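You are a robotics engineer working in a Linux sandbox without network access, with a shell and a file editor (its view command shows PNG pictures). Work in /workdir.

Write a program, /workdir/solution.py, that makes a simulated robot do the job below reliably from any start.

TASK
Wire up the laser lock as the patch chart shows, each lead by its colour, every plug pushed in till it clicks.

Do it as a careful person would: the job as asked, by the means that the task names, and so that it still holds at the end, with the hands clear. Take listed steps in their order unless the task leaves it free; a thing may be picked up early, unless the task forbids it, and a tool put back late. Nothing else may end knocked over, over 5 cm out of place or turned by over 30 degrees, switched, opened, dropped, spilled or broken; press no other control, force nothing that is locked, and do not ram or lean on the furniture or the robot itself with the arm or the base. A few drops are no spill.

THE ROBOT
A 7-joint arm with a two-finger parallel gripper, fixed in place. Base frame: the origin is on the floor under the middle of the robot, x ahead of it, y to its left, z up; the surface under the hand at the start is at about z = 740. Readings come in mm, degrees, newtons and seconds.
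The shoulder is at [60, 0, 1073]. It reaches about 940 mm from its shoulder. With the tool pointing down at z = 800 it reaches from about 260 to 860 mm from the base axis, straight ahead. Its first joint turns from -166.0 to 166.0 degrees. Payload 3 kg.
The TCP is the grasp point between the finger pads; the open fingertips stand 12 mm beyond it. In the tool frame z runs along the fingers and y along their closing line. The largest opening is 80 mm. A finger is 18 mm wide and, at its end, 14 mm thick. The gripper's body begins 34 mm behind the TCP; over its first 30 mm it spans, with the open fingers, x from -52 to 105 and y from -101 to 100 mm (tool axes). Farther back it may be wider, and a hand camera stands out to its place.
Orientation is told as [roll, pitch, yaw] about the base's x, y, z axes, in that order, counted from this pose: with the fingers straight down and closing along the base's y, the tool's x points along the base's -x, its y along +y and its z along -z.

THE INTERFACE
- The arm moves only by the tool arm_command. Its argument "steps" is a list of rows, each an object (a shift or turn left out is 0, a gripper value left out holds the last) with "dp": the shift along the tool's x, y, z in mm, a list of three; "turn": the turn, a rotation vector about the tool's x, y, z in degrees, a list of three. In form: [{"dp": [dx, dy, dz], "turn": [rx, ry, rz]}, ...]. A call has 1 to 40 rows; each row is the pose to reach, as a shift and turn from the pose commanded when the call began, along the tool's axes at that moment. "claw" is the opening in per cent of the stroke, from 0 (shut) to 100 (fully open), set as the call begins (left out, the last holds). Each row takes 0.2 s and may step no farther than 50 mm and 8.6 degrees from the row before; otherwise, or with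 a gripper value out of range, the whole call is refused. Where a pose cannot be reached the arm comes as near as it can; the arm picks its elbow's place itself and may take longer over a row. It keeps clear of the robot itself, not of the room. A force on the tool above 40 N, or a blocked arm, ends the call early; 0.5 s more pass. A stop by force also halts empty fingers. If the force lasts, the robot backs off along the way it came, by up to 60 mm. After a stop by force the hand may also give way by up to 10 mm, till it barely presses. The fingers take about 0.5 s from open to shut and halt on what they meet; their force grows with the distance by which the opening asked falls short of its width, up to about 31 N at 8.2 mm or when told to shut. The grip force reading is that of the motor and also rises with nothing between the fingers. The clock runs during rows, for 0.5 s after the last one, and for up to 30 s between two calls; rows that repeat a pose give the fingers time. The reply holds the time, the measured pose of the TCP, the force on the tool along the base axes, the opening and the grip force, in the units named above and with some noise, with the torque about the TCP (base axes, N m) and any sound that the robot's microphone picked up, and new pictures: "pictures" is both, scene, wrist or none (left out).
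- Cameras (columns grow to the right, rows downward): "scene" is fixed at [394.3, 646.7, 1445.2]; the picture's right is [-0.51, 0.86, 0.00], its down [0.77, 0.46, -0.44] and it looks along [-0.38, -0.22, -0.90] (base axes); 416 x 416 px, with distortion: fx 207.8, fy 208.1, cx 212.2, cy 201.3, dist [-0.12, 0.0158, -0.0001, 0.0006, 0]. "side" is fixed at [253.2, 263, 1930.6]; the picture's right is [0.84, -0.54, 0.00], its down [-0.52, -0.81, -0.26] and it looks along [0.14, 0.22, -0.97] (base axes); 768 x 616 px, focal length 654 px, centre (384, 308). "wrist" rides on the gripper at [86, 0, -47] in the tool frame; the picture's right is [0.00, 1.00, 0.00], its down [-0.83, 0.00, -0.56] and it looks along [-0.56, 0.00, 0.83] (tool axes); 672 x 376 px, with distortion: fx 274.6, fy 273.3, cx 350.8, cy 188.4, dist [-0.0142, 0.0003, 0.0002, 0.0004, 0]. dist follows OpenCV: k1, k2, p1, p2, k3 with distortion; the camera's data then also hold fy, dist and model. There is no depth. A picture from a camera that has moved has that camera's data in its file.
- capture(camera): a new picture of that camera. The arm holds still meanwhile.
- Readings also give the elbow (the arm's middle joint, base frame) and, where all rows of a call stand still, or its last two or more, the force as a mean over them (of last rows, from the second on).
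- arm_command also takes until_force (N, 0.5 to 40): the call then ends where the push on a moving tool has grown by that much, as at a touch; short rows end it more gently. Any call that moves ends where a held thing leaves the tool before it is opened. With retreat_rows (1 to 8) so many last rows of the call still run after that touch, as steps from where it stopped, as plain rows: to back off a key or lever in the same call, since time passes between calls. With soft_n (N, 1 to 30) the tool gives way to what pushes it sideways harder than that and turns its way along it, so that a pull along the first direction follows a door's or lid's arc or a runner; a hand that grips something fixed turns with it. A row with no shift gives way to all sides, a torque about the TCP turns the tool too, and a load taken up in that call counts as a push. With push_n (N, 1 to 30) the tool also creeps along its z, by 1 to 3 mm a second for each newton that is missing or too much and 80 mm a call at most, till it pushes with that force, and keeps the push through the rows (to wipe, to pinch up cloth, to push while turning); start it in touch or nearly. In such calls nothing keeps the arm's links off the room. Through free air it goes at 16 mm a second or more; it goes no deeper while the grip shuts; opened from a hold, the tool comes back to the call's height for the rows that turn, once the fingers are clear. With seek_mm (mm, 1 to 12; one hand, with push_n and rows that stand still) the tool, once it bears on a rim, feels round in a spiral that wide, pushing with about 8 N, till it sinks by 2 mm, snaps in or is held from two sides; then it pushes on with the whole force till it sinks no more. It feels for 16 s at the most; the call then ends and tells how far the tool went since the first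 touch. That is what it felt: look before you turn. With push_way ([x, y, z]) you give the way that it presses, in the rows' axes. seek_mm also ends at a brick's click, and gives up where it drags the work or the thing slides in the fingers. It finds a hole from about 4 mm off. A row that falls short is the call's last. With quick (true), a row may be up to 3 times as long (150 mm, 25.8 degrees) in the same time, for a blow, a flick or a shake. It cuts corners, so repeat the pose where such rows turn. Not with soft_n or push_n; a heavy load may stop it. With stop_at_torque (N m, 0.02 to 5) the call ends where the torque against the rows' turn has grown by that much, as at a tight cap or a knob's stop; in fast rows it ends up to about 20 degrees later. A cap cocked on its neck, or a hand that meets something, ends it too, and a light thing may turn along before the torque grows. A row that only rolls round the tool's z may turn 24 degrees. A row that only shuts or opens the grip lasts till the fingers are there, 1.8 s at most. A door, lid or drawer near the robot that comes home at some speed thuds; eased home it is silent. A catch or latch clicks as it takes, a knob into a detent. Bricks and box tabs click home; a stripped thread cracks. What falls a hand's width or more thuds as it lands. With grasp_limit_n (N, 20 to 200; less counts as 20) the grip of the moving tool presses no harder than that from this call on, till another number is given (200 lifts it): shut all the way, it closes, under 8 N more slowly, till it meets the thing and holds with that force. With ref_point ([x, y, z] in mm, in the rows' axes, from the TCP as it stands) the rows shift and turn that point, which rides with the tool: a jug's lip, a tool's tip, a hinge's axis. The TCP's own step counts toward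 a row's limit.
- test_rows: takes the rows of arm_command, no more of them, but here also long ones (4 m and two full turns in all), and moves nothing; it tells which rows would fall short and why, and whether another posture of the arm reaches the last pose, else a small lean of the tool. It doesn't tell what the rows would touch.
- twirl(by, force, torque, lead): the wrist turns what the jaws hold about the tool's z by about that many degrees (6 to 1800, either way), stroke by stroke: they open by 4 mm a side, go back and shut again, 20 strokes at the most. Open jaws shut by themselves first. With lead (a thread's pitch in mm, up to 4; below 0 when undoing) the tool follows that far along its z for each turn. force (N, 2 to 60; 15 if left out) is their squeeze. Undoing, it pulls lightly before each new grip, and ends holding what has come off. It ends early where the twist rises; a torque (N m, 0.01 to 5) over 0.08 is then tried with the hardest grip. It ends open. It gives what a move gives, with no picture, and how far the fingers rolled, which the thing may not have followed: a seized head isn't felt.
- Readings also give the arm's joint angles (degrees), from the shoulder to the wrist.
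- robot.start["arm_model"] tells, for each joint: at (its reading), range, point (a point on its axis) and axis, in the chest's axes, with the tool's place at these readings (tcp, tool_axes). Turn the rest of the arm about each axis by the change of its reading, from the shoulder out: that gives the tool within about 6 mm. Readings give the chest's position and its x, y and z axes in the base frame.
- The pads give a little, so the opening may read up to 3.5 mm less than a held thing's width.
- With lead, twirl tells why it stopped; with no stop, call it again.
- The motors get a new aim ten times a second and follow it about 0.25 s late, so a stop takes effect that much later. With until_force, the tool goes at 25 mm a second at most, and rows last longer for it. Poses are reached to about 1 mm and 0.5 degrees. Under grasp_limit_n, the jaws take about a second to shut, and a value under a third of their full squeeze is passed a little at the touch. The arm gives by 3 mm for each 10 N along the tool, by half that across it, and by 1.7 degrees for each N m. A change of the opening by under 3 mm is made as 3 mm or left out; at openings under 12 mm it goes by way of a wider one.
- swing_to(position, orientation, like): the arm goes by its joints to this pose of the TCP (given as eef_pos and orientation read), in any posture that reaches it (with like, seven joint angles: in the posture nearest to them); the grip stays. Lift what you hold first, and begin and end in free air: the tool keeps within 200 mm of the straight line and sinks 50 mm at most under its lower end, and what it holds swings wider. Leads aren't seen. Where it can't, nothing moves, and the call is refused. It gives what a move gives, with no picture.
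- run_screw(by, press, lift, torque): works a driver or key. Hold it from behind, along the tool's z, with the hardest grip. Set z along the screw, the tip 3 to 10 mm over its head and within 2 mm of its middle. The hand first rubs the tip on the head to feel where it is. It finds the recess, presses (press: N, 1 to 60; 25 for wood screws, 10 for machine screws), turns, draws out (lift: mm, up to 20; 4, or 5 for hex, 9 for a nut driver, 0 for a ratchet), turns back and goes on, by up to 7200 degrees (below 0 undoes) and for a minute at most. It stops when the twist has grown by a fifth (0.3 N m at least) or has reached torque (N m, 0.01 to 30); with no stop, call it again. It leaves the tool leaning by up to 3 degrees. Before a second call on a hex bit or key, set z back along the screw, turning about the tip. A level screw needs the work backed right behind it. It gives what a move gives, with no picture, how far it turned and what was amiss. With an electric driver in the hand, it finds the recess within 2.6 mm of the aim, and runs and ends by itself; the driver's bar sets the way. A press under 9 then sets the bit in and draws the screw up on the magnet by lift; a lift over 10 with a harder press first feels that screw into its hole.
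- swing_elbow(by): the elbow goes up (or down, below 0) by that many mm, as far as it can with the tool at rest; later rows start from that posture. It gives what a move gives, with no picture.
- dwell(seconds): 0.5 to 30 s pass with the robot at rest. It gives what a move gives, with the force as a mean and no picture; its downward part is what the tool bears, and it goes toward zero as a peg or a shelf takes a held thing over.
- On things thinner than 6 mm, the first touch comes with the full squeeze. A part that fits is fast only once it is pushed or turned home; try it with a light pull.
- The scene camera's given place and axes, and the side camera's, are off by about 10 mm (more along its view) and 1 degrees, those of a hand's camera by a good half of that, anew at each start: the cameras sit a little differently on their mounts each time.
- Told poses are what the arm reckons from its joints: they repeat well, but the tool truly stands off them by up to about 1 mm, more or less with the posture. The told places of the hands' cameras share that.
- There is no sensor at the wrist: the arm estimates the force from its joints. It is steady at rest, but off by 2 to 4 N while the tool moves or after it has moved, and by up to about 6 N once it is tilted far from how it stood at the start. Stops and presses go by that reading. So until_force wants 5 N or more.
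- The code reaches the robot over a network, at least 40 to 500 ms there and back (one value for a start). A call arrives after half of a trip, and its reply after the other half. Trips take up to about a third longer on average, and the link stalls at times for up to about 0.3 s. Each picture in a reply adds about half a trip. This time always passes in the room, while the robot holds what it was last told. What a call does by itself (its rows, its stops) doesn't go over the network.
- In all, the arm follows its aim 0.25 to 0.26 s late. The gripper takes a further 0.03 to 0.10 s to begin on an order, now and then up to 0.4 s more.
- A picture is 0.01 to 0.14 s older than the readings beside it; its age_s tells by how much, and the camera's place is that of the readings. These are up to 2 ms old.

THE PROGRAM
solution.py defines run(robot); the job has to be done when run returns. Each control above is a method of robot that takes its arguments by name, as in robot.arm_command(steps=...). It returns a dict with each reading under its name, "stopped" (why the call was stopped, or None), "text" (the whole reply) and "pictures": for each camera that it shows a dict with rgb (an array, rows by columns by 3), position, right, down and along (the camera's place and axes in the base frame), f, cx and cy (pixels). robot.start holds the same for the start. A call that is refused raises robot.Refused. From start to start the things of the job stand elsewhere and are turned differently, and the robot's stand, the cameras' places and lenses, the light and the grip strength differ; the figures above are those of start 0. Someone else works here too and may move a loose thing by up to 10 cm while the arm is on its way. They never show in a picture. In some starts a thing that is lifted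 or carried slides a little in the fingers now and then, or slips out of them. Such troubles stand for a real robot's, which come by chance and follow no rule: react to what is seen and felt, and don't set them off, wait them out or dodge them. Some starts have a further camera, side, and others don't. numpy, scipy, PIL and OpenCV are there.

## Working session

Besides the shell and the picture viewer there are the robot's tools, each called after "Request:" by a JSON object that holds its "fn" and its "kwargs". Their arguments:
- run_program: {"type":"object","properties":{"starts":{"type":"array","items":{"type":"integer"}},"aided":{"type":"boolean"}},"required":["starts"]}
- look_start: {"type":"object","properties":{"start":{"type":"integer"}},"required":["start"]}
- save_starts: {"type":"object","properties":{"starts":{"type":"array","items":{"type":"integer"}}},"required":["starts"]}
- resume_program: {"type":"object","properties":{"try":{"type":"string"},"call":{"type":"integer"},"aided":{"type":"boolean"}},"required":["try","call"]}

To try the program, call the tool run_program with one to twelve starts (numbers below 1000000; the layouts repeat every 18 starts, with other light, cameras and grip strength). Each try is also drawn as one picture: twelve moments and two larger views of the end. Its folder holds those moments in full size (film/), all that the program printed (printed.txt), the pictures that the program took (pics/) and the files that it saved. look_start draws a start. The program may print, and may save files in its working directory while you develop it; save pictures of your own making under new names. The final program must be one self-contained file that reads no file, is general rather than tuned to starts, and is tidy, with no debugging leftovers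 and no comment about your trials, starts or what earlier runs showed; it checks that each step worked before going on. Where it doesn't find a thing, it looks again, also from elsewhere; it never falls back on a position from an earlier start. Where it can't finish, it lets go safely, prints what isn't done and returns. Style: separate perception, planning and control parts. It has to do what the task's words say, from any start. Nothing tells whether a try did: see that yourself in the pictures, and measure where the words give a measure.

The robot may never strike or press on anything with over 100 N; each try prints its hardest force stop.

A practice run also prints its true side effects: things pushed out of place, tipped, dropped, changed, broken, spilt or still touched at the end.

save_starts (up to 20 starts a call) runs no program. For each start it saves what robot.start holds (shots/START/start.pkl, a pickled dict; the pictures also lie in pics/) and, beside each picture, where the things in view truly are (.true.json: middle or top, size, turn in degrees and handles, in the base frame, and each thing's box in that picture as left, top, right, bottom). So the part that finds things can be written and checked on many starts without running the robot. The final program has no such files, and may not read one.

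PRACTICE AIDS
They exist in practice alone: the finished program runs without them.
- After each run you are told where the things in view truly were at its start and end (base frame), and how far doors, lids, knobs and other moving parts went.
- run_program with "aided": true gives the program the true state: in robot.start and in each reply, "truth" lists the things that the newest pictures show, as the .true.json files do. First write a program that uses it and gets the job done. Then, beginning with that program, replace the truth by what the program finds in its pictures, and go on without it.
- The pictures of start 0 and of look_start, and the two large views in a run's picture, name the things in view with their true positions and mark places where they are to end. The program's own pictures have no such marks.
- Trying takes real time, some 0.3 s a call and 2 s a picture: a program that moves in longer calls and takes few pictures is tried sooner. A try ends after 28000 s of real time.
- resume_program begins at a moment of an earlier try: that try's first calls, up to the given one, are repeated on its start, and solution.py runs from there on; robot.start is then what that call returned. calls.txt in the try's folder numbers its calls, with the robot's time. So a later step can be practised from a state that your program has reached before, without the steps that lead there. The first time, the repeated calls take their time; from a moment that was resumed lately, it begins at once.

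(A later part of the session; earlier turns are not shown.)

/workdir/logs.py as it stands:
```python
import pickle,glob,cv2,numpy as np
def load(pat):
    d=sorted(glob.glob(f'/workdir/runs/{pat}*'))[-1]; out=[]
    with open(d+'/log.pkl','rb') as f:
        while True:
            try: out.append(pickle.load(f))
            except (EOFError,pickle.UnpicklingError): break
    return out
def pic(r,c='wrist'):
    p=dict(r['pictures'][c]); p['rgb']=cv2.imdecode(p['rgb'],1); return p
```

Request:
{"fn": "run_program", "kwargs": {"starts": [161,162,163,164,165,166,167,168,169,173,174,175], "aided": true}}

```text
start 161: the program ran to its end; ended at 896 s after 431 calls; force stops 0; side effects: none; picture: runs/018_start161/film.png
truly, at the start (base frame, mm): red coaxial lead middle [448.0, 169.0, 743.0]; red plug middle [323.0, 293.0, 746.0], turned -134.0 degrees; red plug middle [572.0, 44.0, 746.0], turned 44.0 degrees; yellow coaxial lead middle [576.0, 293.0, 743.0]; yellow plug middle [452.0, 418.0, 746.0], turned 45.0 degrees; yellow plug middle [701.0, 169.0, 746.0], turned -134.0 degrees; green coaxial lead middle [279.0, 645.0, 743.0]; green plug middle [166.0, 780.0, 747.0], turned 28.0 degrees; green plug middle [394.0, 511.0, 746.0], turned -140.0 degrees; white coaxial lead middle [592.0, 192.0, 743.0]; white plug middle [462.0, 311.0, 746.0], turned -133.0 degrees; white plug middle [721.0, 72.0, 746.0], turned 46.0 degrees; blue coaxial lead middle [88.0, 518.0, 743.0]; blue plug middle [-34.0, 645.0, 746.0], turned -136.0 degrees; blue plug middle [209.0, 389.0, 746.0], turned 43.0 degrees; purple coaxial lead middle [500.0, 212.0, 743.0]
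truly, at the end (base frame, mm): red coaxial lead middle [218.0, 574.0, 759.0]; red plug middle [207.0, 700.0, 780.0], turned 135.0 degrees; red plug middle [338.0, 568.0, 780.0], turned 137.0 degrees; yellow coaxial lead middle [195.0, 583.0, 759.0]; yellow plug middle [235.0, 672.0, 780.0], turned 138.0 degrees; yellow plug middle [273.0, 634.0, 780.0], turned -44.0 degrees; green coaxial lead middle [278.0, 502.0, 760.0]; green plug middle [367.0, 540.0, 780.0], turned 135.0 degrees; green plug middle [301.0, 606.0, 780.0], turned 135.0 degrees; white coaxial lead middle [374.0, 408.0, 757.0]; white plug middle [395.0, 512.0, 780.0], turned 137.0 degrees; white plug middle [483.0, 424.0, 780.0], turned 132.0 degrees; blue coaxial lead middle [433.0, 361.0, 756.0]; blue plug middle [423.0, 483.0, 780.0], turned 135.0 degrees; blue plug middle [549.0, 358.0, 780.0], turned 135.0 degrees; purple coaxial lead middle [523.0, 270.0, 759.0]
all eight leads are in, and every plug has clicked
wall 1465 cpu 65

start 162: the program ran to its end; ended at 792 s after 388 calls; force stops 0; side effects: none; picture: runs/018_start162/film.png
truly, at the start (base frame, mm): red coaxial lead middle [522.0, 391.0, 743.0]; red plug middle [346.0, 382.0, 746.0], turned -86.0 degrees; red plug middle [698.0, 399.0, 746.0], turned 92.0 degrees; yellow coaxial lead middle [520.0, 430.0, 743.0]; yellow plug middle [344.0, 431.0, 746.0], turned 90.0 degrees; yellow plug middle [696.0, 431.0, 746.0], turned -89.0 degrees; green coaxial lead middle [-16.0, 516.0, 744.0]; green plug middle [-188.0, 478.0, 746.0], turned -78.0 degrees; green plug middle [157.0, 551.0, 746.0], turned 103.0 degrees; white coaxial lead middle [561.0, 473.0, 743.0]; white plug middle [385.0, 470.0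, 746.0], turned -89.0 degrees; white plug middle [737.0, 475.0, 746.0], turned 90.0 degrees; blue coaxial lead middle [81.0, 381.0, 743.0]; blue plug middle [-95.0, 392.0, 746.0], turned -93.0 degrees; blue plug middle [257.0, 368.0, 746.0], turned 85.0 degrees; purple coaxial lead middle [518.0, 558.0, 743.0]
truly, at the end (base frame, mm): red coaxial lead middle [48.0, 512.0, 758.0]; red plug middle [138.0, 591.0, 780.0], turned -169.0 degrees; red plug middle [-48.0, 590.0, 781.0], turned -166.0 degrees; yellow coaxial lead middle [8.0, 499.0, 762.0]; yellow plug middle [-8.0, 591.0, 780.0], turned 180.0 degrees; yellow plug middle [45.0, 591.0, 780.0], turned 1.0 degrees; green coaxial lead middle [139.0, 507.0, 763.0]; green plug middle [178.0, 591.0, 780.0], turned 1.0 degrees; green plug middle [85.0, 591.0, 780.0], turned 0.0 degrees; white coaxial lead middle [276.0, 504.0, 757.0]; white plug middle [218.0, 591.0, 780.0], turned 178.0 degrees; white plug middle [342.0, 591.0, 780.0], turned -178.0 degrees; blue coaxial lead middle [356.0, 519.0, 756.0]; blue plug middle [258.0, 591.0, 780.0], turned 179.0 degrees; blue plug middle [435.0, 591.0, 780.0], turned -1.0 degrees; purple coaxial lead middle [478.0, 511.0, 758.0]
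all eight leads are in, and every plug has clicked
wall 1249 cpu 61

start 163: the program ran to its end; ended at 1161 s after 495 calls; force stops 0; side effects: none; picture: runs/018_start163/film.png
truly, at the start (base frame, mm): red coaxial lead middle [456.0, 376.0, 743.0]; red plug middle [280.0, 388.0, 746.0], turned -93.0 degrees; red plug middle [632.0, 362.0, 746.0], turned 85.0 degrees; yellow coaxial lead middle [475.0, 425.0, 743.0]; yellow plug middle [299.0, 439.0, 746.0], turned 86.0 degrees; yellow plug middle [651.0, 413.0, 746.0], turned -93.0 degrees; green coaxial lead middle [-78.0, 598.0, 743.0]; green plug middle [-249.0, 639.0, 746.0], turned -104.0 degrees; green plug middle [94.0, 557.0, 746.0], turned 79.0 degrees; white coaxial lead middle [346.0, 517.0, 743.0]; white plug middle [176.0, 562.0, 746.0], turned 76.0 degrees; white plug middle [517.0, 474.0, 746.0], turned -104.0 degrees; blue coaxial lead middle [-4.0, 379.0, 743.0]; blue plug middle [-180.0, 381.0, 746.0], turned -90.0 degrees; blue plug middle [173.0, 375.0, 746.0], turned 88.0 degrees; purple coaxial lead middle [436.0, 558.0, 743.0]
truly, at the end (base frame, mm): red coaxial lead middle [-4.0, 511.0, 757.0]; red plug middle [-98.0, 591.0, 780.0], turned 179.0 degrees; red plug middle [88.0, 591.0, 780.0], turned 180.0 degrees; yellow coaxial lead middle [-49.0, 505.0, 759.0]; yellow plug middle [-5.0, 591.0, 780.0], turned -40.0 degrees; yellow plug middle [-58.0, 591.0, 780.0], turned 179.0 degrees; green coaxial lead middle [84.0, 500.0, 760.0]; green plug middle [35.0, 591.0, 780.0], turned -179.0 degrees; green plug middle [128.0, 591.0, 780.0], turned -173.0 degrees; white coaxial lead middle [221.0, 504.0, 758.0]; white plug middle [168.0, 591.0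, 780.0], turned -179.0 degrees; white plug middle [292.0, 591.0, 780.0], turned -1.0 degrees; blue coaxial lead middle [302.0, 510.0, 757.0]; blue plug middle [385.0, 591.0, 780.0], turned -179.0 degrees; blue plug middle [208.0, 591.0, 780.0], turned 1.0 degrees; purple coaxial lead middle [431.0, 510.0, 760.0]
all eight leads are in, and every plug has clicked
wall 1809 cpu 61

start 164: the program ran to its end; ended at 783 s after 380 calls; force stops 0; side effects: none; picture: runs/018_start164/film.png
truly, at the start (base frame, mm): red coaxial lead middle [514.0, 372.0, 743.0]; red plug middle [339.0, 382.0, 746.0], turned -93.0 degrees; red plug middle [690.0, 360.0, 746.0], turned 86.0 degrees; yellow coaxial lead middle [539.0, 428.0, 743.0]; yellow plug middle [363.0, 442.0, 746.0], turned 86.0 degrees; yellow plug middle [715.0, 416.0, 746.0], turned -93.0 degrees; green coaxial lead middle [-2.0, 542.0, 743.0]; green plug middle [-175.0, 506.0, 746.0], turned -78.0 degrees; green plug middle [171.0, 576.0, 746.0], turned 101.0 degrees; white coaxial lead middle [562.0, 468.0, 743.0]; white plug middle [387.0, 483.0, 746.0], turned -95.0 degrees; white plug middle [738.0, 452.0, 746.0], turned 84.0 degrees; blue coaxial lead middle [-18.0, 397.0, 743.0]; blue plug middle [-192.0, 421.0, 746.0], turned -97.0 degrees; blue plug middle [157.0, 372.0, 746.0], turned 81.0 degrees; purple coaxial lead middle [481.0, 567.0, 743.0]
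truly, at the end (base frame, mm): red coaxial lead middle [45.0, 512.0, 757.0]; red plug middle [-48.0, 591.0, 780.0], turned 1.0 degrees; red plug middle [137.0, 591.0, 780.0], turned 179.0 degrees; yellow coaxial lead middle [4.0, 505.0, 760.0]; yellow plug middle [-9.0, 591.0, 780.0], turned 1.0 degrees; yellow plug middle [44.0, 591.0, 780.0], turned 14.0 degrees; green coaxial lead middle [124.0, 501.0, 758.0]; green plug middle [84.0, 591.0, 780.0], turned -175.0 degrees; green plug middle [178.0, 591.0, 780.0], turned 179.0 degrees; white coaxial lead middle [276.0, 503.0, 758.0]; white plug middle [342.0, 591.0, 780.0], turned 49.0 degrees; white plug middle [218.0, 591.0, 780.0], turned -1.0 degrees; blue coaxial lead middle [352.0, 510.0, 756.0]; blue plug middle [435.0, 591.0, 780.0], turned -1.0 degrees; blue plug middle [258.0, 591.0, 780.0], turned 1.0 degrees; purple coaxial lead middle [478.0, 510.0, 760.0]
all eight leads are in, and every plug has clicked
wall 1211 cpu 48

start 165: the program ran to its end; ended at 884 s after 441 calls; force stops 0; side effects: none; picture: runs/018_start165/film.png
truly, at the start (base frame, mm): red coaxial lead middle [622.0, 375.0, 743.0]; red plug middle [446.0, 372.0, 746.0], turned -88.0 degrees; red plug middle [799.0, 376.0, 746.0], turned 90.0 degrees; yellow coaxial lead middle [555.0, 424.0, 743.0]; yellow plug middle [379.0, 427.0, 746.0], turned 89.0 degrees; yellow plug middle [731.0, 424.0, 746.0], turned -89.0 degrees; green coaxial lead middle [7.0, 572.0, 743.0]; green plug middle [-160.0, 627.0, 746.0], turned -108.0 degrees; green plug middle [174.0, 516.0, 746.0], turned 71.0 degrees; white coaxial lead middle [471.0, 544.0, 743.0]; white plug middle [295.0, 533.0, 746.0], turned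 -87.0 degrees; white plug middle [647.0, 552.0, 746.0], turned 92.0 degrees; blue coaxial lead middle [143.0, 380.0, 743.0]; blue plug middle [-33.0, 366.0, 746.0], turned -85.0 degrees; blue plug middle [319.0, 392.0, 746.0], turned 93.0 degrees; purple coaxial lead middle [556.0, 504.0, 743.0]
truly, at the end (base frame, mm): red coaxial lead middle [94.0, 512.0, 758.0]; red plug middle [2.0, 591.0, 780.0], turned 0.0 degrees; red plug middle [188.0, 591.0, 780.0], turned 178.0 degrees; yellow coaxial lead middle [78.0, 500.0, 758.0]; yellow plug middle [95.0, 591.0, 780.0], turned -1.0 degrees; yellow plug middle [42.0, 591.0, 780.0], turned 0.0 degrees; green coaxial lead middle [180.0, 501.0, 757.0]; green plug middle [228.0, 591.0, 780.0], turned -180.0 degrees; green plug middle [135.0, 591.0, 780.0], turned 19.0 degrees; white coaxial lead middle [327.0, 503.0, 758.0]; white plug middle [268.0, 591.0, 781.0], turned 173.0 degrees; white plug middle [392.0, 591.0, 780.0], turned 5.0 degrees; blue coaxial lead middle [399.0, 510.0, 758.0]; blue plug middle [308.0, 591.0, 780.0], turned 177.0 degrees; blue plug middle [485.0, 591.0, 781.0], turned -174.0 degrees; purple coaxial lead middle [532.0, 511.0, 759.0]
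all eight leads are in, and every plug has clicked
wall 1481 cpu 58

start 166: the program ran to its end; ended at 962 s after 403 calls; force stops 1, the hardest at 40 N; side effects: none; picture: runs/018_start166/film.png
truly, at the start (base frame, mm): red coaxial lead middle [380.0, -492.0, 743.0]; red plug middle [363.0, -317.0, 746.0], turned -174.0 degrees; red plug middle [395.0, -668.0, 746.0], turned 4.0 degrees; yellow coaxial lead middle [545.0, -551.0, 743.0]; yellow plug middle [531.0, -383.0, 747.0], turned 28.0 degrees; yellow plug middle [533.0, -724.0, 746.0], turned -178.0 degrees; green coaxial lead middle [565.0, -16.0, 744.0]; green plug middle [605.0, 155.0, 746.0], turned -13.0 degrees; green plug middle [531.0, -189.0, 746.0], turned 168.0 degrees; white coaxial lead middle [529.0, -482.0, 744.0]; white plug middle [465.0, -320.0, 746.0], turned -162.0 degrees; white plug middle [574.0, -648.0, 746.0], turned 3.0 degrees; blue coaxial lead middle [377.0, 95.0, 743.0]; blue plug middle [379.0, 271.0, 746.0], turned 180.0 degrees; blue plug middle [372.0, -81.0, 746.0], turned -2.0 degrees; purple coaxial lead middle [543.0, -390.0, 744.0]
truly, at the end (base frame, mm): red coaxial lead middle [510.0, 3.0, 759.0]; red plug middle [591.0, 99.0, 780.0], turned 89.0 degrees; red plug middle [591.0, -87.0, 780.0], turned 92.0 degrees; yellow coaxial lead middle [499.0, 25.0, 759.0]; yellow plug middle [591.0, 5.0, 780.0], turned 90.0 degrees; yellow plug middle [591.0, 59.0, 780.0], turned -87.0 degrees; green coaxial lead middle [502.0, -71.0, 758.0]; green plug middle [591.0, -127.0, 780.0], turned -72.0 degrees; green plug middle [591.0, -34.0, 780.0], turned 89.0 degrees; white coaxial lead middle [503.0, -220.0, 758.0]; white plug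 middle [591.0, -291.0, 780.0], turned -91.0 degrees; white plug middle [591.0, -167.0, 780.0], turned -90.0 degrees; blue coaxial lead middle [511.0, -303.0, 756.0]; blue plug middle [591.0, -207.0, 780.0], turned 91.0 degrees; blue plug middle [591.0, -385.0, 780.0], turned 89.0 degrees; purple coaxial lead middle [511.0, -429.0, 759.0]
all eight leads are in, and every plug has clicked
wall 1582 cpu 51

start 167: the program ran to its end; ended at 1164 s after 617 calls; force stops 0; side effects: lk red lead a on the floor; lk red lead b on the floor; picture: runs/018_start167/film.png
truly, at the start (base frame, mm): red coaxial lead middle [642.0, -168.0, 743.0]; red plug middle [519.0, -42.0, 746.0], turned -135.0 degrees; red plug middle [764.0, -295.0, 746.0], turned 43.0 degrees; yellow coaxial lead middle [692.0, -135.0, 743.0]; yellow plug middle [548.0, -35.0, 746.0], turned 61.0 degrees; yellow plug middle [824.0, -252.0, 746.0], turned -132.0 degrees; green coaxial lead middle [377.0, 359.0, 743.0]; green plug middle [270.0, 499.0, 746.0], turned 42.0 degrees; green plug middle [481.0, 216.0, 746.0], turned -140.0 degrees; white coaxial lead middle [643.0, -61.0, 743.0]; white plug middle [521.0, 66.0, 746.0], turned 43.0 degrees; white plug middle [766.0, -187.0, 746.0], turned -133.0 degrees; blue coaxial lead middle [264.0, 192.0, 743.0]; blue plug middle [141.0, 318.0, 746.0], turned -135.0 degrees; blue plug middle [386.0, 65.0, 746.0], turned 43.0 degrees; purple coaxial lead middle [741.0, -16.0, 743.0]
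truly, at the end (base frame, mm): red coaxial lead middle [932.0, -496.0, 7.0]; red plug middle [964.0, -669.0, 7.0], turned -171.0 degrees; red plug middle [935.0, -337.0, 6.0], turned -54.0 degrees; yellow coaxial lead middle [334.0, 301.0, 760.0]; yellow plug middle [414.0, 351.0, 780.0], turned -45.0 degrees; yellow plug middle [377.0, 389.0, 780.0], turned -45.0 degrees; green coaxial lead middle [409.0, 229.0, 758.0]; green plug middle [442.0, 323.0, 781.0], turned 127.0 degrees; green plug middle [508.0, 257.0, 780.0], turned 135.0 degrees; white coaxial lead middle [522.0, 118.0, 760.0]; white plug middle [536.0, 229.0, 781.0], turned -175.0 degrees; white plug middle [624.0, 141.0, 780.0], turned 139.0 degrees; blue coaxial lead middle [570.0, 80.0, 756.0]; blue plug middle [565.0, 201.0, 780.0], turned 142.0 degrees; blue plug middle [690.0, 75.0, 780.0], turned -32.0 degrees; purple coaxial lead middle [664.0, -12.0, 758.0]
not checked: none
wall 2291 cpu 72

start 168: the program ran to its end; ended at 1058 s after 541 calls; force stops 0; side effects: none; picture: runs/018_start168/film.png
truly, at the start (base frame, mm): red coaxial lead middle [466.0, 364.0, 743.0]; red plug middle [290.0, 366.0, 746.0], turned -90.0 degrees; red plug middle [642.0, 360.0, 746.0], turned 88.0 degrees; yellow coaxial lead middle [494.0, 480.0, 743.0]; yellow plug middle [327.0, 522.0, 746.0], turned -119.0 degrees; yellow plug middle [667.0, 494.0, 746.0], turned 99.0 degrees; green coaxial lead middle [-129.0, 582.0, 743.0]; green plug middle [-304.0, 602.0, 746.0], turned -97.0 degrees; green plug middle [46.0, 560.0, 746.0], turned 82.0 degrees; white coaxial lead middle [353.0, 543.0, 743.0]; white plug middle [177.0, 524.0, 746.0], turned -84.0 degrees;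 white plug middle [528.0, 560.0, 746.0], turned 95.0 degrees; blue coaxial lead middle [-91.0, 397.0, 743.0]; blue plug middle [-267.0, 389.0, 746.0], turned -87.0 degrees; blue plug middle [85.0, 403.0, 746.0], turned 91.0 degrees; purple coaxial lead middle [334.0, 439.0, 744.0]
truly, at the end (base frame, mm): red coaxial lead middle [-56.0, 512.0, 758.0]; red plug middle [38.0, 591.0, 780.0], turned -176.0 degrees; red plug middle [-148.0, 591.0, 780.0], turned 180.0 degrees; yellow coaxial lead middle [-117.0, 515.0, 759.0]; yellow plug middle [-108.0, 591.0, 780.0], turned 0.0 degrees; yellow plug middle [-56.0, 591.0, 780.0], turned -142.0 degrees; green coaxial lead middle [27.0, 501.0, 758.0]; green plug middle [78.0, 591.0, 780.0], turned -180.0 degrees; green plug middle [-16.0, 591.0, 780.0], turned 1.0 degrees; white coaxial lead middle [189.0, 503.0, 759.0]; white plug middle [117.0, 591.0, 780.0], turned 173.0 degrees; white plug middle [242.0, 591.0, 780.0], turned -179.0 degrees; blue coaxial lead middle [251.0, 510.0, 757.0]; blue plug middle [158.0, 591.0, 780.0], turned 179.0 degrees; blue plug middle [335.0, 591.0, 780.0], turned 180.0 degrees; purple coaxial lead middle [381.0, 511.0, 759.0]
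all eight leads are in, and every plug has clicked
wall 1849 cpu 74

start 169: the program ran to its end; ended at 930 s after 455 calls; force stops 0; side effects: none; picture: runs/018_start169/film.png
truly, at the start (base frame, mm): red coaxial lead middle [455.0, 362.0, 743.0]; red plug middle [279.0, 354.0, 746.0], turned -87.0 degrees; red plug middle [631.0, 368.0, 746.0], turned 91.0 degrees; yellow coaxial lead middle [396.0, 416.0, 743.0]; yellow plug middle [220.0, 405.0, 746.0], turned 94.0 degrees; yellow plug middle [572.0, 429.0, 746.0], turned -85.0 degrees; green coaxial lead middle [44.0, 569.0, 743.0]; green plug middle [-130.0, 543.0, 746.0], turned -82.0 degrees; green plug middle [218.0, 594.0, 746.0], turned 97.0 degrees; white coaxial lead middle [311.0, 549.0, 743.0]; white plug middle [135.0, 537.0, 746.0], turned -86.0 degrees; white plug middle [487.0, 559.0, 746.0], turned 93.0 degrees; blue coaxial lead middle [-154.0, 429.0, 743.0]; blue plug middle [-326.0, 468.0, 746.0], turned -102.0 degrees; blue plug middle [18.0, 389.0, 746.0], turned 76.0 degrees; purple coaxial lead middle [481.0, 585.0, 743.0]
truly, at the end (base frame, mm): red coaxial lead middle [-58.0, 513.0, 758.0]; red plug middle [37.0, 591.0, 780.0], turned 178.0 degrees; red plug middle [-149.0, 591.0, 780.0], turned -180.0 degrees; yellow coaxial lead middle [-99.0, 505.0, 758.0]; yellow plug middle [-108.0, 591.0, 780.0], turned 0.0 degrees; yellow plug middle [-56.0, 591.0, 780.0], turned 1.0 degrees; green coaxial lead middle [40.0, 501.0, 760.0]; green plug middle [78.0, 591.0, 780.0], turned 0.0 degrees; green plug middle [-16.0, 591.0, 780.0], turned -4.0 degrees; white coaxial lead middle [176.0, 503.0, 757.0]; white plug middle [118.0, 591.0, 780.0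], turned -179.0 degrees; white plug middle [241.0, 591.0, 780.0], turned 153.0 degrees; blue coaxial lead middle [251.0, 510.0, 756.0]; blue plug middle [157.0, 591.0, 780.0], turned -179.0 degrees; blue plug middle [335.0, 591.0, 780.0], turned 179.0 degrees; purple coaxial lead middle [377.0, 509.0, 761.0]
all eight leads are in, and every plug has clicked
wall 1571 cpu 82

start 173: the program ran to its end; ended at 922 s after 443 calls; force stops 0; side effects: none; picture: runs/018_start173/film.png
truly, at the start (base frame, mm): red coaxial lead middle [371.0, -533.0, 743.0]; red plug middle [356.0, -357.0, 746.0], turned -174.0 degrees; red plug middle [385.0, -709.0, 746.0], turned 4.0 degrees; yellow coaxial lead middle [479.0, -588.0, 743.0]; yellow plug middle [490.0, -412.0, 746.0], turned -3.0 degrees; yellow plug middle [469.0, -764.0, 746.0], turned 178.0 degrees; green coaxial lead middle [536.0, -148.0, 743.0]; green plug middle [560.0, 27.0, 746.0], turned 178.0 degrees; green plug middle [497.0, -320.0, 746.0], turned -15.0 degrees; white coaxial lead middle [568.0, -451.0, 743.0]; white plug middle [572.0, -275.0, 746.0], turned 179.0 degrees; white plug middle [563.0, -627.0, 746.0], turned -2.0 degrees; blue coaxial lead middle [368.0, 35.0, 743.0]; blue plug middle [361.0, 211.0, 746.0], turned -179.0 degrees; blue plug middle [373.0, -141.0, 746.0], turned 1.0 degrees; purple coaxial lead middle [521.0, -493.0, 743.0]
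truly, at the end (base frame, mm): red coaxial lead middle [515.0, -55.0, 756.0]; red plug middle [591.0, -137.0, 780.0], turned -90.0 degrees; red plug middle [591.0, 49.0, 780.0], turned -90.0 degrees; yellow coaxial lead middle [499.0, -26.0, 758.0]; yellow plug middle [591.0, -44.0, 780.0], turned -92.0 degrees; yellow plug middle [591.0, 9.0, 779.0], turned -55.0 degrees; green coaxial lead middle [502.0, -122.0, 759.0]; green plug middle [591.0, -84.0, 781.0], turned -79.0 degrees; green plug middle [591.0, -177.0, 780.0], turned 89.0 degrees; white coaxial lead middle [504.0, -270.0, 758.0]; white plug middle [591.0, -341.0, 780.0], turned -92.0 degrees; white plug middle [591.0, -217.0, 780.0], turned 78.0 degrees; blue coaxial lead middle [510.0, -350.0, 757.0]; blue plug middle [591.0, -257.0, 780.0], turned 92.0 degrees; blue plug middle [591.0, -434.0, 779.0], turned 86.0 degrees; purple coaxial lead middle [511.0, -482.0, 761.0]
all eight leads are in, and every plug has clicked
wall 1728 cpu 57

start 174: the program ran to its end; ended at 1029 s after 458 calls; force stops 0; side effects: none; picture: runs/018_start174/film.png
truly, at the start (base frame, mm): red coaxial lead middle [553.0, 482.0, 743.0]; red plug middle [377.0, 496.0, 746.0], turned -94.0 degrees; red plug middle [728.0, 466.0, 746.0], turned 84.0 degrees; yellow coaxial lead middle [473.0, 426.0, 743.0]; yellow plug middle [297.0, 419.0, 746.0], turned 92.0 degrees; yellow plug middle [649.0, 434.0, 746.0], turned -87.0 degrees; green coaxial lead middle [-68.0, 592.0, 743.0]; green plug middle [-243.0, 612.0, 746.0], turned -97.0 degrees; green plug middle [107.0, 570.0, 746.0], turned 85.0 degrees; white coaxial lead middle [542.0, 558.0, 743.0]; white plug middle [367.0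, 545.0, 746.0], turned -91.0 degrees; white plug middle [717.0, 574.0, 746.0], turned 94.0 degrees; blue coaxial lead middle [-37.0, 388.0, 743.0]; blue plug middle [-213.0, 397.0, 746.0], turned -92.0 degrees; blue plug middle [139.0, 377.0, 746.0], turned 86.0 degrees; purple coaxial lead middle [478.0, 552.0, 744.0]
truly, at the end (base frame, mm): red coaxial lead middle [-7.0, 510.0, 762.0]; red plug middle [88.0, 591.0, 780.0], turned -180.0 degrees; red plug middle [-98.0, 591.0, 780.0], turned 180.0 degrees; yellow coaxial lead middle [-43.0, 505.0, 758.0]; yellow plug middle [-58.0, 591.0, 780.0], turned -1.0 degrees; yellow plug middle [-5.0, 591.0, 780.0], turned 41.0 degrees; green coaxial lead middle [71.0, 501.0, 759.0]; green plug middle [128.0, 591.0, 780.0], turned 0.0 degrees; green plug middle [35.0, 591.0, 780.0], turned 0.0 degrees; white coaxial lead middle [220.0, 503.0, 757.0]; white plug middle [292.0, 591.0, 780.0], turned -5.0 degrees; white plug middle [168.0, 591.0, 780.0], turned 178.0 degrees; blue coaxial lead middle [299.0, 509.0, 757.0]; blue plug middle [208.0, 591.0, 780.0], turned -180.0 degrees; blue plug middle [385.0, 591.0, 780.0], turned 180.0 degrees; purple coaxial lead middle [433.0, 510.0, 762.0]
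all eight leads are in, and every plug has clicked
wall 1800 cpu 52

start 175: the program ran to its end; ended at 1013 s after 463 calls; force stops 0; side effects: none; picture: runs/018_start175/film.png
truly, at the start (base frame, mm): red coaxial lead middle [520.0, -38.0, 743.0]; red plug middle [402.0, 92.0, 746.0], turned -137.0 degrees; red plug middle [638.0, -170.0, 746.0], turned 41.0 degrees; yellow coaxial lead middle [583.0, 138.0, 743.0]; yellow plug middle [466.0, 270.0, 746.0], turned 42.0 degrees; yellow plug middle [702.0, 8.0, 746.0], turned -137.0 degrees; green coaxial lead middle [270.0, 455.0, 743.0]; green plug middle [133.0, 566.0, 746.0], turned 58.0 degrees; green plug middle [389.0, 326.0, 746.0], turned -138.0 degrees; white coaxial lead middle [603.0, 0.0, 743.0]; white plug middle [482.0, 128.0, 746.0], turned -137.0 degrees; white plug middle [723.0, -129.0, 746.0], turned 42.0 degrees; blue coaxial lead middle [145.0, 305.0, 743.0]; blue plug middle [14.0, 423.0, 746.0], turned -131.0 degrees; blue plug middle [275.0, 186.0, 746.0], turned 47.0 degrees; purple coaxial lead middle [695.0, 52.0, 743.0]
truly, at the end (base frame, mm): red coaxial lead middle [290.0, 362.0, 758.0]; red plug middle [278.0, 488.0, 780.0], turned 136.0 degrees; red plug middle [409.0, 356.0, 780.0], turned 127.0 degrees; yellow coaxial lead middle [266.0, 371.0, 758.0]; yellow plug middle [306.0, 459.0, 780.0], turned 139.0 degrees; yellow plug middle [343.0, 422.0, 780.0], turned -57.0 degrees; green coaxial lead middle [334.0, 305.0, 758.0]; green plug middle [438.0, 328.0, 780.0], turned -44.0 degrees; green plug middle [372.0, 394.0, 780.0], turned -44.0 degrees; white coaxial lead middle [454.0, 188.0, 760.0]; white plug middle [553.0, 212.0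, 780.0], turned 143.0 degrees; white plug middle [466.0, 300.0, 781.0], turned 132.0 degrees; blue coaxial lead middle [503.0, 147.0, 757.0]; blue plug middle [494.0, 271.0, 780.0], turned 138.0 degrees; blue plug middle [619.0, 146.0, 780.0], turned 134.0 degrees; purple coaxial lead middle [596.0, 56.0, 759.0]
all eight leads are in, and every plug has clicked
wall 1591 cpu 59
```

```bash
cd /workdir; cp -r src src_018; cat pl.py; for s in 167; do echo == $s; python3 pl.py 018_start$s | grep -v "measured\|gripped\|  at \|'snap'" | cut -c1-200 | head -90; done
```

```text
import sys
from logs import *
for pat in sys.argv[1:]:
    n=0
    for e in load(pat):
        if e[0] in('call','refused'): n=e[1]
        if e[0]=='print': print(n,e[1].replace('array','').replace('np.float64','').replace('  ',' ').replace('. ',' ').replace('plug ','')[:170])
        if e[0]=='refused': print(n,'refused',e[2],e[4][:50])
== 167
7 refused swing_to it found no way there; nothing moved
54  push 2 (0, 0, 1) -0.1 snap [ 0.5 0.7 -1.3] [ 2.5 -15.7  0.6] 12.0
54 yellow clicked into SCOPE X
59  far [-161 -190.] [(([-138., -251.]), 210, (0.92))]
70  push 1 (0, 0, 1) 0.2 snap [ 0.6 1 -0.6] [ -0.5 -15.6  2 ] 11.9
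70 yellow clicked into DETECTOR MON
85  rake purple False [407 -63  6.] 187 0 [437 -49 17 97 20  0.] [ 400 -171.] [-1  1.3 -0.1]
107  push 7 (0, 0, 1) -0.0 snap [ 0.4 3 -1.2] [ 0.6 -10.7 -2.6] 12.0
107 blue clicked into MIXER ERR
112  far [ 570 -175.] [(([ 549., -148.]), -6, (0.93))]
123  push 10 (0, 0, 1) 1.3 snap [ 0.5 1.9 -0.7] [ -1.5 -13.4  2.1] 11.5
123 blue clicked into SERVO IN
147  push 8 (0, 0, 1) -0.3 snap [ 0.4 2.4 -1.1] [ -2.1 -13.2  1.1] 12.2
147 white clicked into CLOCK REF
152  far [ 126 -175.] [(([ 159., -146.]), 157, (0.82))]
163  push 6 (0, 0, 1) 2.8 snap [ 0.2 1.9 -0.2] [ -0.4 -11  -0.6] 11.5
163 white clicked into MIXER REF
180  rake orange False [ -36 -124  6.] 212 0 [-16 -98 17 122 20  0.] [ -16 -160.] [-0.2 -0.2 1.1]
202  push 4 (0, 0, 1) -0.3 None [ 0.7 -0.4 -0.5] [ 2.1 -17.7  2.8] 11.8
205  push 4 (0, 1.2, 3) -0.3 None [ 0.5 2 -0.3] [ -0.3 -18.5  3.3] 11.8
208  push 4 (0, 1.2, 7) -0.3 None [ 0.4 1.7 -0.8] [ 0.9 -19.6  0.2] 11.8
211  push 4 (0, 4.5, 0) -0.3 None [0.3 5.3 3.7] [ 3 -14.3  1.3] 11.8
214  push 4 (0, 1.5, 12) -0.3 None [ 0.4 0.8 -2.6] [ 2.4 -18.3  0 ] 11.8
217  push 4 (0, -2.2, 0) -0.3 None [ 0.8 2 -2.1] [ 1.4 -2 -1.8] 11.8
220  push 4 (2.5, 1, 3) -0.3 None [ 2.2 5.1 -0.6] [ -0.5 -17.5  1.8] 12.4
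223  push 4 (-2.5, 1, 3) -0.3 None [-2  5.3 -0.6] [ 0.3 -16.2  2.6] 12.0
229 trying again: the did not click into MIXER SIG
261  push 9 (0, 0, 1) 0.6 snap [ 0.4 1.7 -1.2] [ 0.7 -14.2 -3.4] 12.1
261 purple clicked into CLOCK MOD
266  far [ 703 -160.] [(([ 685., -192.]), -5, (0.93))]
277  push 13 (0, 0, 1) 0.2 snap [0.4 2.3 0.2] [ -2 -11.5  2 ] 11.6
277 purple clicked into LASER MOD
309  push 15 (0, 0, 1) -0.4 None [ 0.8 -2.4 -3 ] [ -3.6 -19.4 -0.6] 12.2
312  push 15 (0, 1.2, 3) -0.4 None [ 0.7 -2.3 -2.9] [-1.1 -1.9 -0.3] 12.2
315  push 15 (0, 1.2, 7) -0.4 None [ 1.3 -7.3 -1.8] [-0.1 1.6 -0.1] 12.1
318  push 15 (0, 4.5, 0) -0.4 None [ 2.1 -1.5 1.5] [ 1  0.4 -1 ] 12.2
321  push 15 (0, 1.5, 12) -0.4 None [ 1.3 2 -3.1] [ -0.9 -12.9 -2.9] 12.2
324  push 15 (0, -2.2, 0) -0.4 None [ 1.3 1.8 -2.2] [-0.9 -0.5 -0.4] 12.1
327  push 15 (2.5, 1, 3) -0.4 None [ 3.4 4 -1.9] [ -2.2 -14.3  0.1] 12.4
330  push 15 (-2.5, 1, 3) -0.4 None [-1.4 5.3 -1.7] [ -1.9 -13.2 -1.3] 12.4
337 trying again: the did not click into LASER PZT
369  push 15 (0, 0, 1) -0.0 snap [ 0.5 2.5 -1.9] [-1.1 -7.8 -4.6] 12.2
369 black clicked into LASER PZT
376  far [ 432 -175.] [(([ 456., -230.]), 233, (0.81))]
387  push 12 (0, 0, 1) -0.0 snap [ 0.4 2 -0.4] [ -2.4 -13  1.3] 12.1
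387 black clicked into SERVO SLOW
418  push 14 (0, 0, 1) 0.1 snap [ 0.2 2.7 -0.4] [ -2.1 -11.3  0.3] 11.9
418 orange clicked into LASER CUR
423  far [ 392 -175.] [(([ 409., -207.]), 195, (0.94))]
434  push 11 (0, 0, 1) 0.2 snap [ 0.4 2.7 -0.7] [-1.2 -9.8 -1.3] 12.0
434 orange clicked into SERVO FAST
464  push 5 (0, 0, 1) -0.1 snap [ 0.5 -0.1 -1.1] [ -0.1 -19.7  2.3] 12.0
464 green clicked into MIXER MON
469  far [ -47 -160.] [(([ -59., -114.]), 179, (0.96))]
480  push 3 (0, 0, 1) -0.3 snap [ 0.2 1.1 -0.4] [ 2.9 -17.1  4.3] 12.0
480 green clicked into SCOPE Y
497 trying again: no can be taken
514 trying again: no can be taken
531 trying again: no can be taken
548 trying again: no can be taken
565 trying again: no can be taken
582 trying again: no can be taken
599 trying again: no can be taken
616 trying again: no can be taken
617 not plugged in: DETECTOR OUT, MIXER SIG
617 not checked: none
```

```bash
cd /workdir && for s in 161 162 163 164 165 166 168 169 173 174 175; do echo == $s; python3 pl.py 018_start$s | grep -v "measured\|gripped\|  at \|snap\|clicked\|far plug\|all eight\|holes \[\] missed \[\]" | cut -c1-150 | head -40; done
```

```text
== 161
54  far [ 579 -160.] [(([ 565., -161.]), 346, (0.86))]
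82  rake orange False [ 23 -45  6.] 174 0 [ 55 -38 17 84 20  0.] [ 55 -178.] [ 0.8 0.2 -0.9]
109  far [ -78 -175.] [(([ -69., -169.]), 176, (0.94))]
147  far [ 703 -160.] [(([ 688., -150.]), 15, (0.92))]
187  far [ 796 -160.] [(([ 792., -163.]), 1, (0.91))]
215  rake yellow False [725 -39  6.] -2 0 [695 -30 18 88 26  0.] [ 695 -175.] [-0.5 -0.9 0.5]
242  far [ 432 -175.] [(([ 428., -175.]), 183, (0.8)), (([ 348., -279.]), 188, (0.72))]
281  far [-161 -190.] [(([-162., -196.]), 187, (0.96))]
306  barred [-76 35 18 35 26  0.]
306 trying again: the arm would not get behind the green plug
324  rake green False [-89 14  6.] 175 78 [-64 -7 18 35 26  0.] [ -64 -206.] [ 0.4 -0.3 0.2]
352  far [ 126 -175.] [(([ 122., -183.]), 187, (0.92))]
380  rake green False [-67 -64  6.] 212 0 [-48 -36 18 102 26  0.] [ -48 -157.] [ 0.2 -0  0 ]
409  far [ -47 -160.] [(([ -27., -167.]), 180, (0.91))]
== 162
54  far [ 33 -160.] [(([ 45., -176.]), 179, (0.93))]
94  far [ 126 -175.] [(([ 115., -181.]), 190, (0.83))]
128  rake orange False [ 33 -42  6.] 174 0 [ 65 -37 18 84 26  0.] [ 65 -154.] [-0 -0.1 0.8]
155  far [ 459 -160.] [(([ 385., -150.]), 246, (0.92))]
197  far [ 499 -160.] [(([ 494., -162.]), -6, (0.9))]
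223  rake purple False [744 -63  6.] -6 0 [714 -49 17 84 20  0.] [ 671 -191.] [-0.1 -0.5 0.3]
250  far [ 299 -175.] [(([ 297., -183.]), 187, (0.82))]
289  far [ 259 -175.] [(([ 252., -179.]), 187, (0.93))]
327  far [ 304 -175.] [(([ 309., -160.]), 0, (0.92))]
366  far [ 694 -175.] [(([ 691., -162.]), 4, (0.92))]
== 163
66  far [ 210 -160.] [(([ 262., -260.]), 212, (0.84))]
116  far [ 126 -175.] [(([ 144., -231.]), 204, (0.85))]
154  rake orange False [-22 -50  6.] 187 0 [ 8 -38 18 97 26  0.] [ -32 -172.] [ 0.4 -0.3 1.2]
173 refused swing_to it found no way there; nothing moved
193  far [ -87 -160.] [(([ -82., -157.]), 174, (0.94))]
240  far [ 259 -175.] [(([ 257., -189.]), 191, (0.93))]
274  rake purple False [712 -59  6.] 355 0 [682 -47 18 85 26  0.] [ 712 -148.] [ 0.3 0.3 -0.1]
310  far [ 299 -175.] [(([ 329., -239.]), 200, (0.78))]
356  far [ 357 -175.] [(([ 363., -178.]), -6, (0.91))]
406  far [ 352 -175.] [(([ 362., -206.]), 195, (0.91))]
442  rake green False [-153  34  6.] 168 78 [-173  49  17  78  20  0.] [-173 -170.] [-0.2 -0.6 0.3]
473  far [ 397 -175.] [(([ 403., -183.]), 349, (0.9))]
== 164
56  far [ 450 -175.] [(([ 423., -252.]), 317, (0.9))]
96  far [ 357 -175.] [(([ 329., -145.]), -4, (0.89))]
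134  far [ 432 -175.] [(([ 464., -156.]), 160, (0.75))]
176  far [ 392 -175.] [(([ 400., -154.]), 174, (0.93))]
210  rake purple False [354 -68  6.] 190 0 [383 -53 17 100 20  0.] [ 383 -170.] [0.8 0.1 1 ]
237  far [ 219 -175.] [(([ 222., -200.]), 196, (0.89))]
278  far [ 126 -175.] [(([ 122., -188.]), 191, (0.91))]
316  far [ 694 -175.] [(([ 689., -216.]), 333, (0.89))]
358  far [ 397 -175.] [(([ 417., -141.]), -2, (0.86))]
== 165
54  far [ 459 -160.] [(([ 465., -165.]), 346, (0.85))]
102  far [-161 -190.] [(([-164., -169.]), 174, (0.92))]
108  pulled 2 1 pop 11.2 None
118  far [ 304 -175.] [(([ 314., -166.]), -3, (0.89))]
154  rake orange False [430 -48  6.] -4 0 [400 -36 17 86 20  0.] [ 441 -173.] [ 0.9 -0.3 -0.3]
189  far [ 570 -175.] [(([ 538., -165.]), 8, (0.81))]
200  push 10 (0, 0, 1) -0.1 None [ 0.4 -1.3 0.5] [ -4 -22.2  5.6] 12.0
238  far [ 126 -175.] [(([ 158., -157.]), 171, (0.87))]
276  far [ 352 -175.] [(([ 357., -185.]), 185, (0.89))]
322  far [ 299 -175.] [(([ 289., -166.]), 184, (0.77))]
368  far [ 392 -175.] [(([ 393., -199.]), 194, (0.9))]
419  far [ -47 -160.] [(([ -35., -182.]), 185, (0.88))]
== 166
54  far [ -87 -160.] [(([-106., -112.]), 171, (0.88))]
80  rake green False [289 -75  6.] 346 0 [261 -57 17 76 20  0.] [ 261 -143.] [ 0.8 0.6 -0.2]
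110  far [ 570 -175.] [(([ 576., -174.]), -6, (0.86))]
151  far [ 703 -160.] [(([ 701., -178.]), -7, (0.88))]
189  far [ 432 -175.] [(([ 432., -200.]), 191, (0.76))]
230  far [-161 -190.] [(([-149., -198.]), 181, (0.92))]
269  far [ 397 -175.] [(([ 391., -177.]), -3, (0.85))]
297  rake white False [736 -74  6.] 37 0 [705 -85 17 127 20  0.] [ 738 -195.] [ 0.4 -0.2 0 ]
327  far [ 530 -175.] [(([ 531., -194.]), 348, (0.85))]
353  rake orange False [-95 -33  6.] 169 0 [-62 -29 17 79 20  0.] [ -62 -181.] [ 0.5 -0.3 0.5]
381  far [ 392 -175.] [(([ 392., -194.]), 196, (0.89))]
== 168
62  far [ 579 -160.] [(([ 585., -166.]), 352, (0.9))]
111  far [ 352 -175.] [(([ 370., -219.]), 195, (0.91))]
157  far [ 450 -175.] [(([ 406., -265.]), 324, (0.83))]
168  reposture [ 79  9 34 138 -20 27 39.] [ 83  9 30 138 -18 27 38.]
196  rake white False [679 -44  6.] 4 0 [647 -37 18 94 26  0.] [ 647 -178.] [-0.2 0.4 0.5]
237  far [ 432 -175.] [(([ 424., -175.]), 187, (0.82))]
283  far [ 126 -175.] [(([ 119., -172.]), 181, (0.88))]
294  push 6 (0, 0, 1) -0.1 None [ 0.6 -0.1 -3.5] [ 0.8 -18.7 -0.7] 11.8
297  push 6 (0, 1.2, 3) -0.1 None [ 0.2 2.8 -1.3] [ -0.5 -19.8  2.2] 11.8
300  push 6 (0, 1.2, 7) -0.1 None [ 0.2 2.1 -2.1] [ 0.8 -18.4  0.6] 11.8
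303  push 6 (0, 4.5, 0) -0.1 None [-0.1 5.4 2.7] [ 1.3 -13.9  1.2] 11.6
306  push 6 (0, 1.5, 12) -0.1 None [ 0.1 1.4 -2.9] [ -0.9 -19.1 -1.4] 11.8
309  push 6 (0, -2.2, 0) -0.1 None [ 0.1 2.3 -2.3] [ 0.2 -4.7 1.4] 11.6
312  push 6 (2.5, 1, 3) -0.1 None [ 2.7 3.6 -2 ] [ 0.1 -20.7 -1.1] 11.8
315  push 6 (-2.5, 1, 3) -0.1 None [-2.4 3.8 -2.9] [ 0.7 -19.6 -0.9] 11.8
319 trying again: the did not click into MIXER REF
324  far [ 126 -175.] [(([ 131., -176.]), 170, (0.84))]
360  rake orange False [ -70 -100  6.] 180 0 [-39 -90 17 90 20  0.] [ -39 -175.] [ 0.1 -0  0.7]
397  far [ 787 -175.] [(([ 755., -171.]), 5, (0.92))]
448  far [ -47 -160.] [(([ 10., -270.]), 223, (0.72))]
486  far [ 366 -160.] [(([ 363., -168.]), -1, (0.91))]
497 trying again: the arm did not get through with the plug
502  far [ 366 -160.] [(([ 360., -165.]), 3, (0.92))]
514 trying again: the arm did not get through with the plug
519  far [ 366 -160.] [(([ 358., -162.]), 8, (0.93))]
== 169
28 refused swing_to it found no way there; nothing moved
30 refused swing_to it found no way there; nothing moved
64  far [ 579 -160.] [(([ 575., -160.]), 3, (0.89))]
80 refused swing_to it found no way there; nothing moved
82 refused swing_to it found no way there; nothing moved
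102  rake green False [ 16 -63  6.] 193 0 [ 44 -46 17 103 20  0.] [ 44 -188.] [-0.4 -0  1 ]
129  far [ 459 -160.] [(([ 464., -168.]), 352, (0.93))]
155  rake white False [638 -46  6.] 1 0 [606 -36 17 91 20  0.] [ 572 -150.] [0.2 0.4 0.5]
167  barred [ 808 -169 410 157  6  0.]
167 trying again: the arm would not get through with the black plug
180  barred [ 808 -169 410 157  6  0.]
180 trying again: the arm would not get through with the black plug
192 refused swing_to it found no way there; nothing moved
215  far [ 796 -160.] [(([ 781., -208.]), 346, (0.92))]
256  far [ 290 -160.] [(([ 294., -172.]), 183, (0.81))]
296  far [ 126 -175.] [(([ 130., -203.]), 194, (0.86))]
339  far [ -47 -160.] [(([ -26., -161.]), 171, (0.92))]
377  far [ 366 -160.] [(([ 366., -158.]), -2, (0.93))]
403  rake purple False [806  6  6.] 8 0 [773 11 18 108 30  0.] [ 773 -179.] [-0.3 -0.3 0.4]
433  far [ 694 -175.] [(([ 679., -149.]), 16, (0.92))]
== 173
57  far [ 579 -160.] [(([ 564., -217.]), 336, (0.86))]
83  rake green False [ 20 -43  6.] 177 0 [ 52 -35 18 87 26  0.] [ 52 -153.] [0.1 1.1 1.1]
105  push 4 (0, 0, 1) -0.3 None [ 0.3 -1.2 -1 ] [ 1 -22  2.6] 11.3
108  push 4 (0, 1.2, 3) -0.3 None [ 0.5 1.8 -0.2] [ -0.2 -21.2  1.8] 11.3
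111  push 4 (0, 1.2, 7) -0.3 None [ 0.2 2.2 -1.7] [ 0.8 -19.4 -1.1] 11.0
114  push 4 (0, 4.5, 0) -0.3 None [0.2 4.8 3 ] [ -0.3 -12.7  0.3] 11.0
115 trying again: the slipped out of the fingers
146  far [ 450 -175.] [(([ 426., -201.]), 328, (0.88))]
157  push 0 (0, 0, 1) 0.4 None [ 0.5 -1.2 -2.2] [ 0.1 -20  -2.2] 11.7
189  far [ 397 -175.] [(([ 391., -182.]), 1, (0.87))]
215  rake white False [678 -42  6.] -3 0 [647 -31 18 87 26  0.] [ 604 -175.] [-0.2 -0.3 -0.7]
242  far [ 432 -175.] [(([ 460., -133.]), 177, (0.67))]
248  pulled 15 12 pop 11.3 None
260  far [ 289 -160.] [(([ 310., -212.]), 197, (0.76))]
293  push 14 (0, 0, 1) 0.4 None [ 1.6 -3.7 -1.3] [ -4.5 -20.8 -1 ] 11.7
301  far [ 392 -175.] [(([ 391., -171.]), 181, (0.88))]
341  far [ 352 -175.] [(([ 351., -184.]), 186, (0.89))]
374  push 1 (0, 0, 1) 0.0 None [ 1.3 -1 -1.8] [ 0.4 -21.9  1.5] 11.3
382  far [ 304 -175.] [(([ 303., -181.]), -5, (0.89))]
421  far [ 530 -175.] [(([ 519., -179.]), 4, (0.86))]
== 174
60  far [ 579 -160.] [(([ 577., -168.]), -3, (0.83))]
100  far [ 357 -175.] [(([ 327., -164.]), 4, (0.88))]
128  rake orange False [-27 -27  6.] 184 78 [-49 -25 18 94 30  0.] [ -49 -183.] [ 0 -0.1 -0.3]
150  push 14 (0, 0, 1) 1.6 None [ 1.4 -1.8 -1.4] [ -3.4 -20.6  0.9] 11.6
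158  far [ 392 -175.] [(([ 421., -240.]), 206, (0.89))]
196  far [ 397 -175.] [(([ 408., -146.]), 4, (0.85))]
224  rake purple False [751 -76  6.] -3 0 [721 -63 17 87 20  0.] [ 721 -173.] [ 0.3 -0.4 0.2]
252  far [ 432 -175.] [(([ 470., -254.]), 208, (0.71))]
287  push 4 (0, 0, 1) -0.1 None [ 0.1 -0.1 -0.7] [0.4 0.3 1.9] 11.6
290  push 4 (0, 1.2, 3) -0.1 None [ 0.2 2.2 -0.1] [ 2.6 -19.9  3.7] 11.6
293  push 4 (0, 1.2, 7) -0.1 None [ 0.3 1.3 -2.6] [ 1.4 -19.2 -0.1] 11.6
296  push 4 (0, 4.5, 0) -0.1 None [0.1 4.9 3.2] [ 3.5 -13.8  2.5] 11.3
299  push 4 (0, 1.5, 12) -0.1 None [ 0.1 0.5 -3.1] [ 2.3 -17.7 -0.6] 11.3
302  push 4 (0, -2.2, 0) -0.1 None [ 0.1 1.5 -2.4] [ 0.2 0.6 -0.6] 11.1
305  push 4 (2.5, 1, 3) -0.1 None [ 2.6 10.8 1.1] [ 0.6 -0.6 -0.4] 0.0
306 trying again: the slipped out of the fingers
339  far [ -87 -160.] [(([ -75., -173.]), 213, (0.89))]
379  far [ 352 -175.] [(([ 346., -157.]), 178, (0.89))]
407  rake white False [822 -29  6.] 23 78 [753 -47 17 113 20  0.] [ 753 -203.] [-0.5 0.3 -0.5]
436  far [ 530 -175.] [(([ 517., -167.]), 9, (0.79))]
== 175
56  far [ -78 -175.] [(([ -78., -197.]), 192, (0.95))]
92  rake purple False [428 -58  6.] 191 0 [457 -42 17 101 20  0.] [ 495 -169.] [0.9 0 0.1]
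129  far [ 579 -160.] [(([ 580., -155.]), -4, (0.9))]
175  far [ 126 -175.] [(([ 153., -141.]), 188, (0.91))]
217  far [ -38 -175.] [(([ -47., -165.]), 183, (0.95))]
253  rake yellow False [649 -61  6.] 16 0 [617 -60 17 106 20  0.] [ 617 -183.] [ 0.7 -0.1 0.6]
291  far [ 796 -160.] [(([ 790., -176.]), -4, (0.9))]
337  far [ 352 -175.] [(([ 369., -220.]), 197, (0.91))]
383  far [-161 -190.] [(([-167., -178.]), 183, (0.93))]
411  rake black False [-67 -25  6.] 297 0 [-74  7 18 27 26  0.] [ -74 -153.] [ 0.3 -0.5 0.2]
441  far [ 836 -160.] [(([ 837., -171.]), -4, (0.83))]
```

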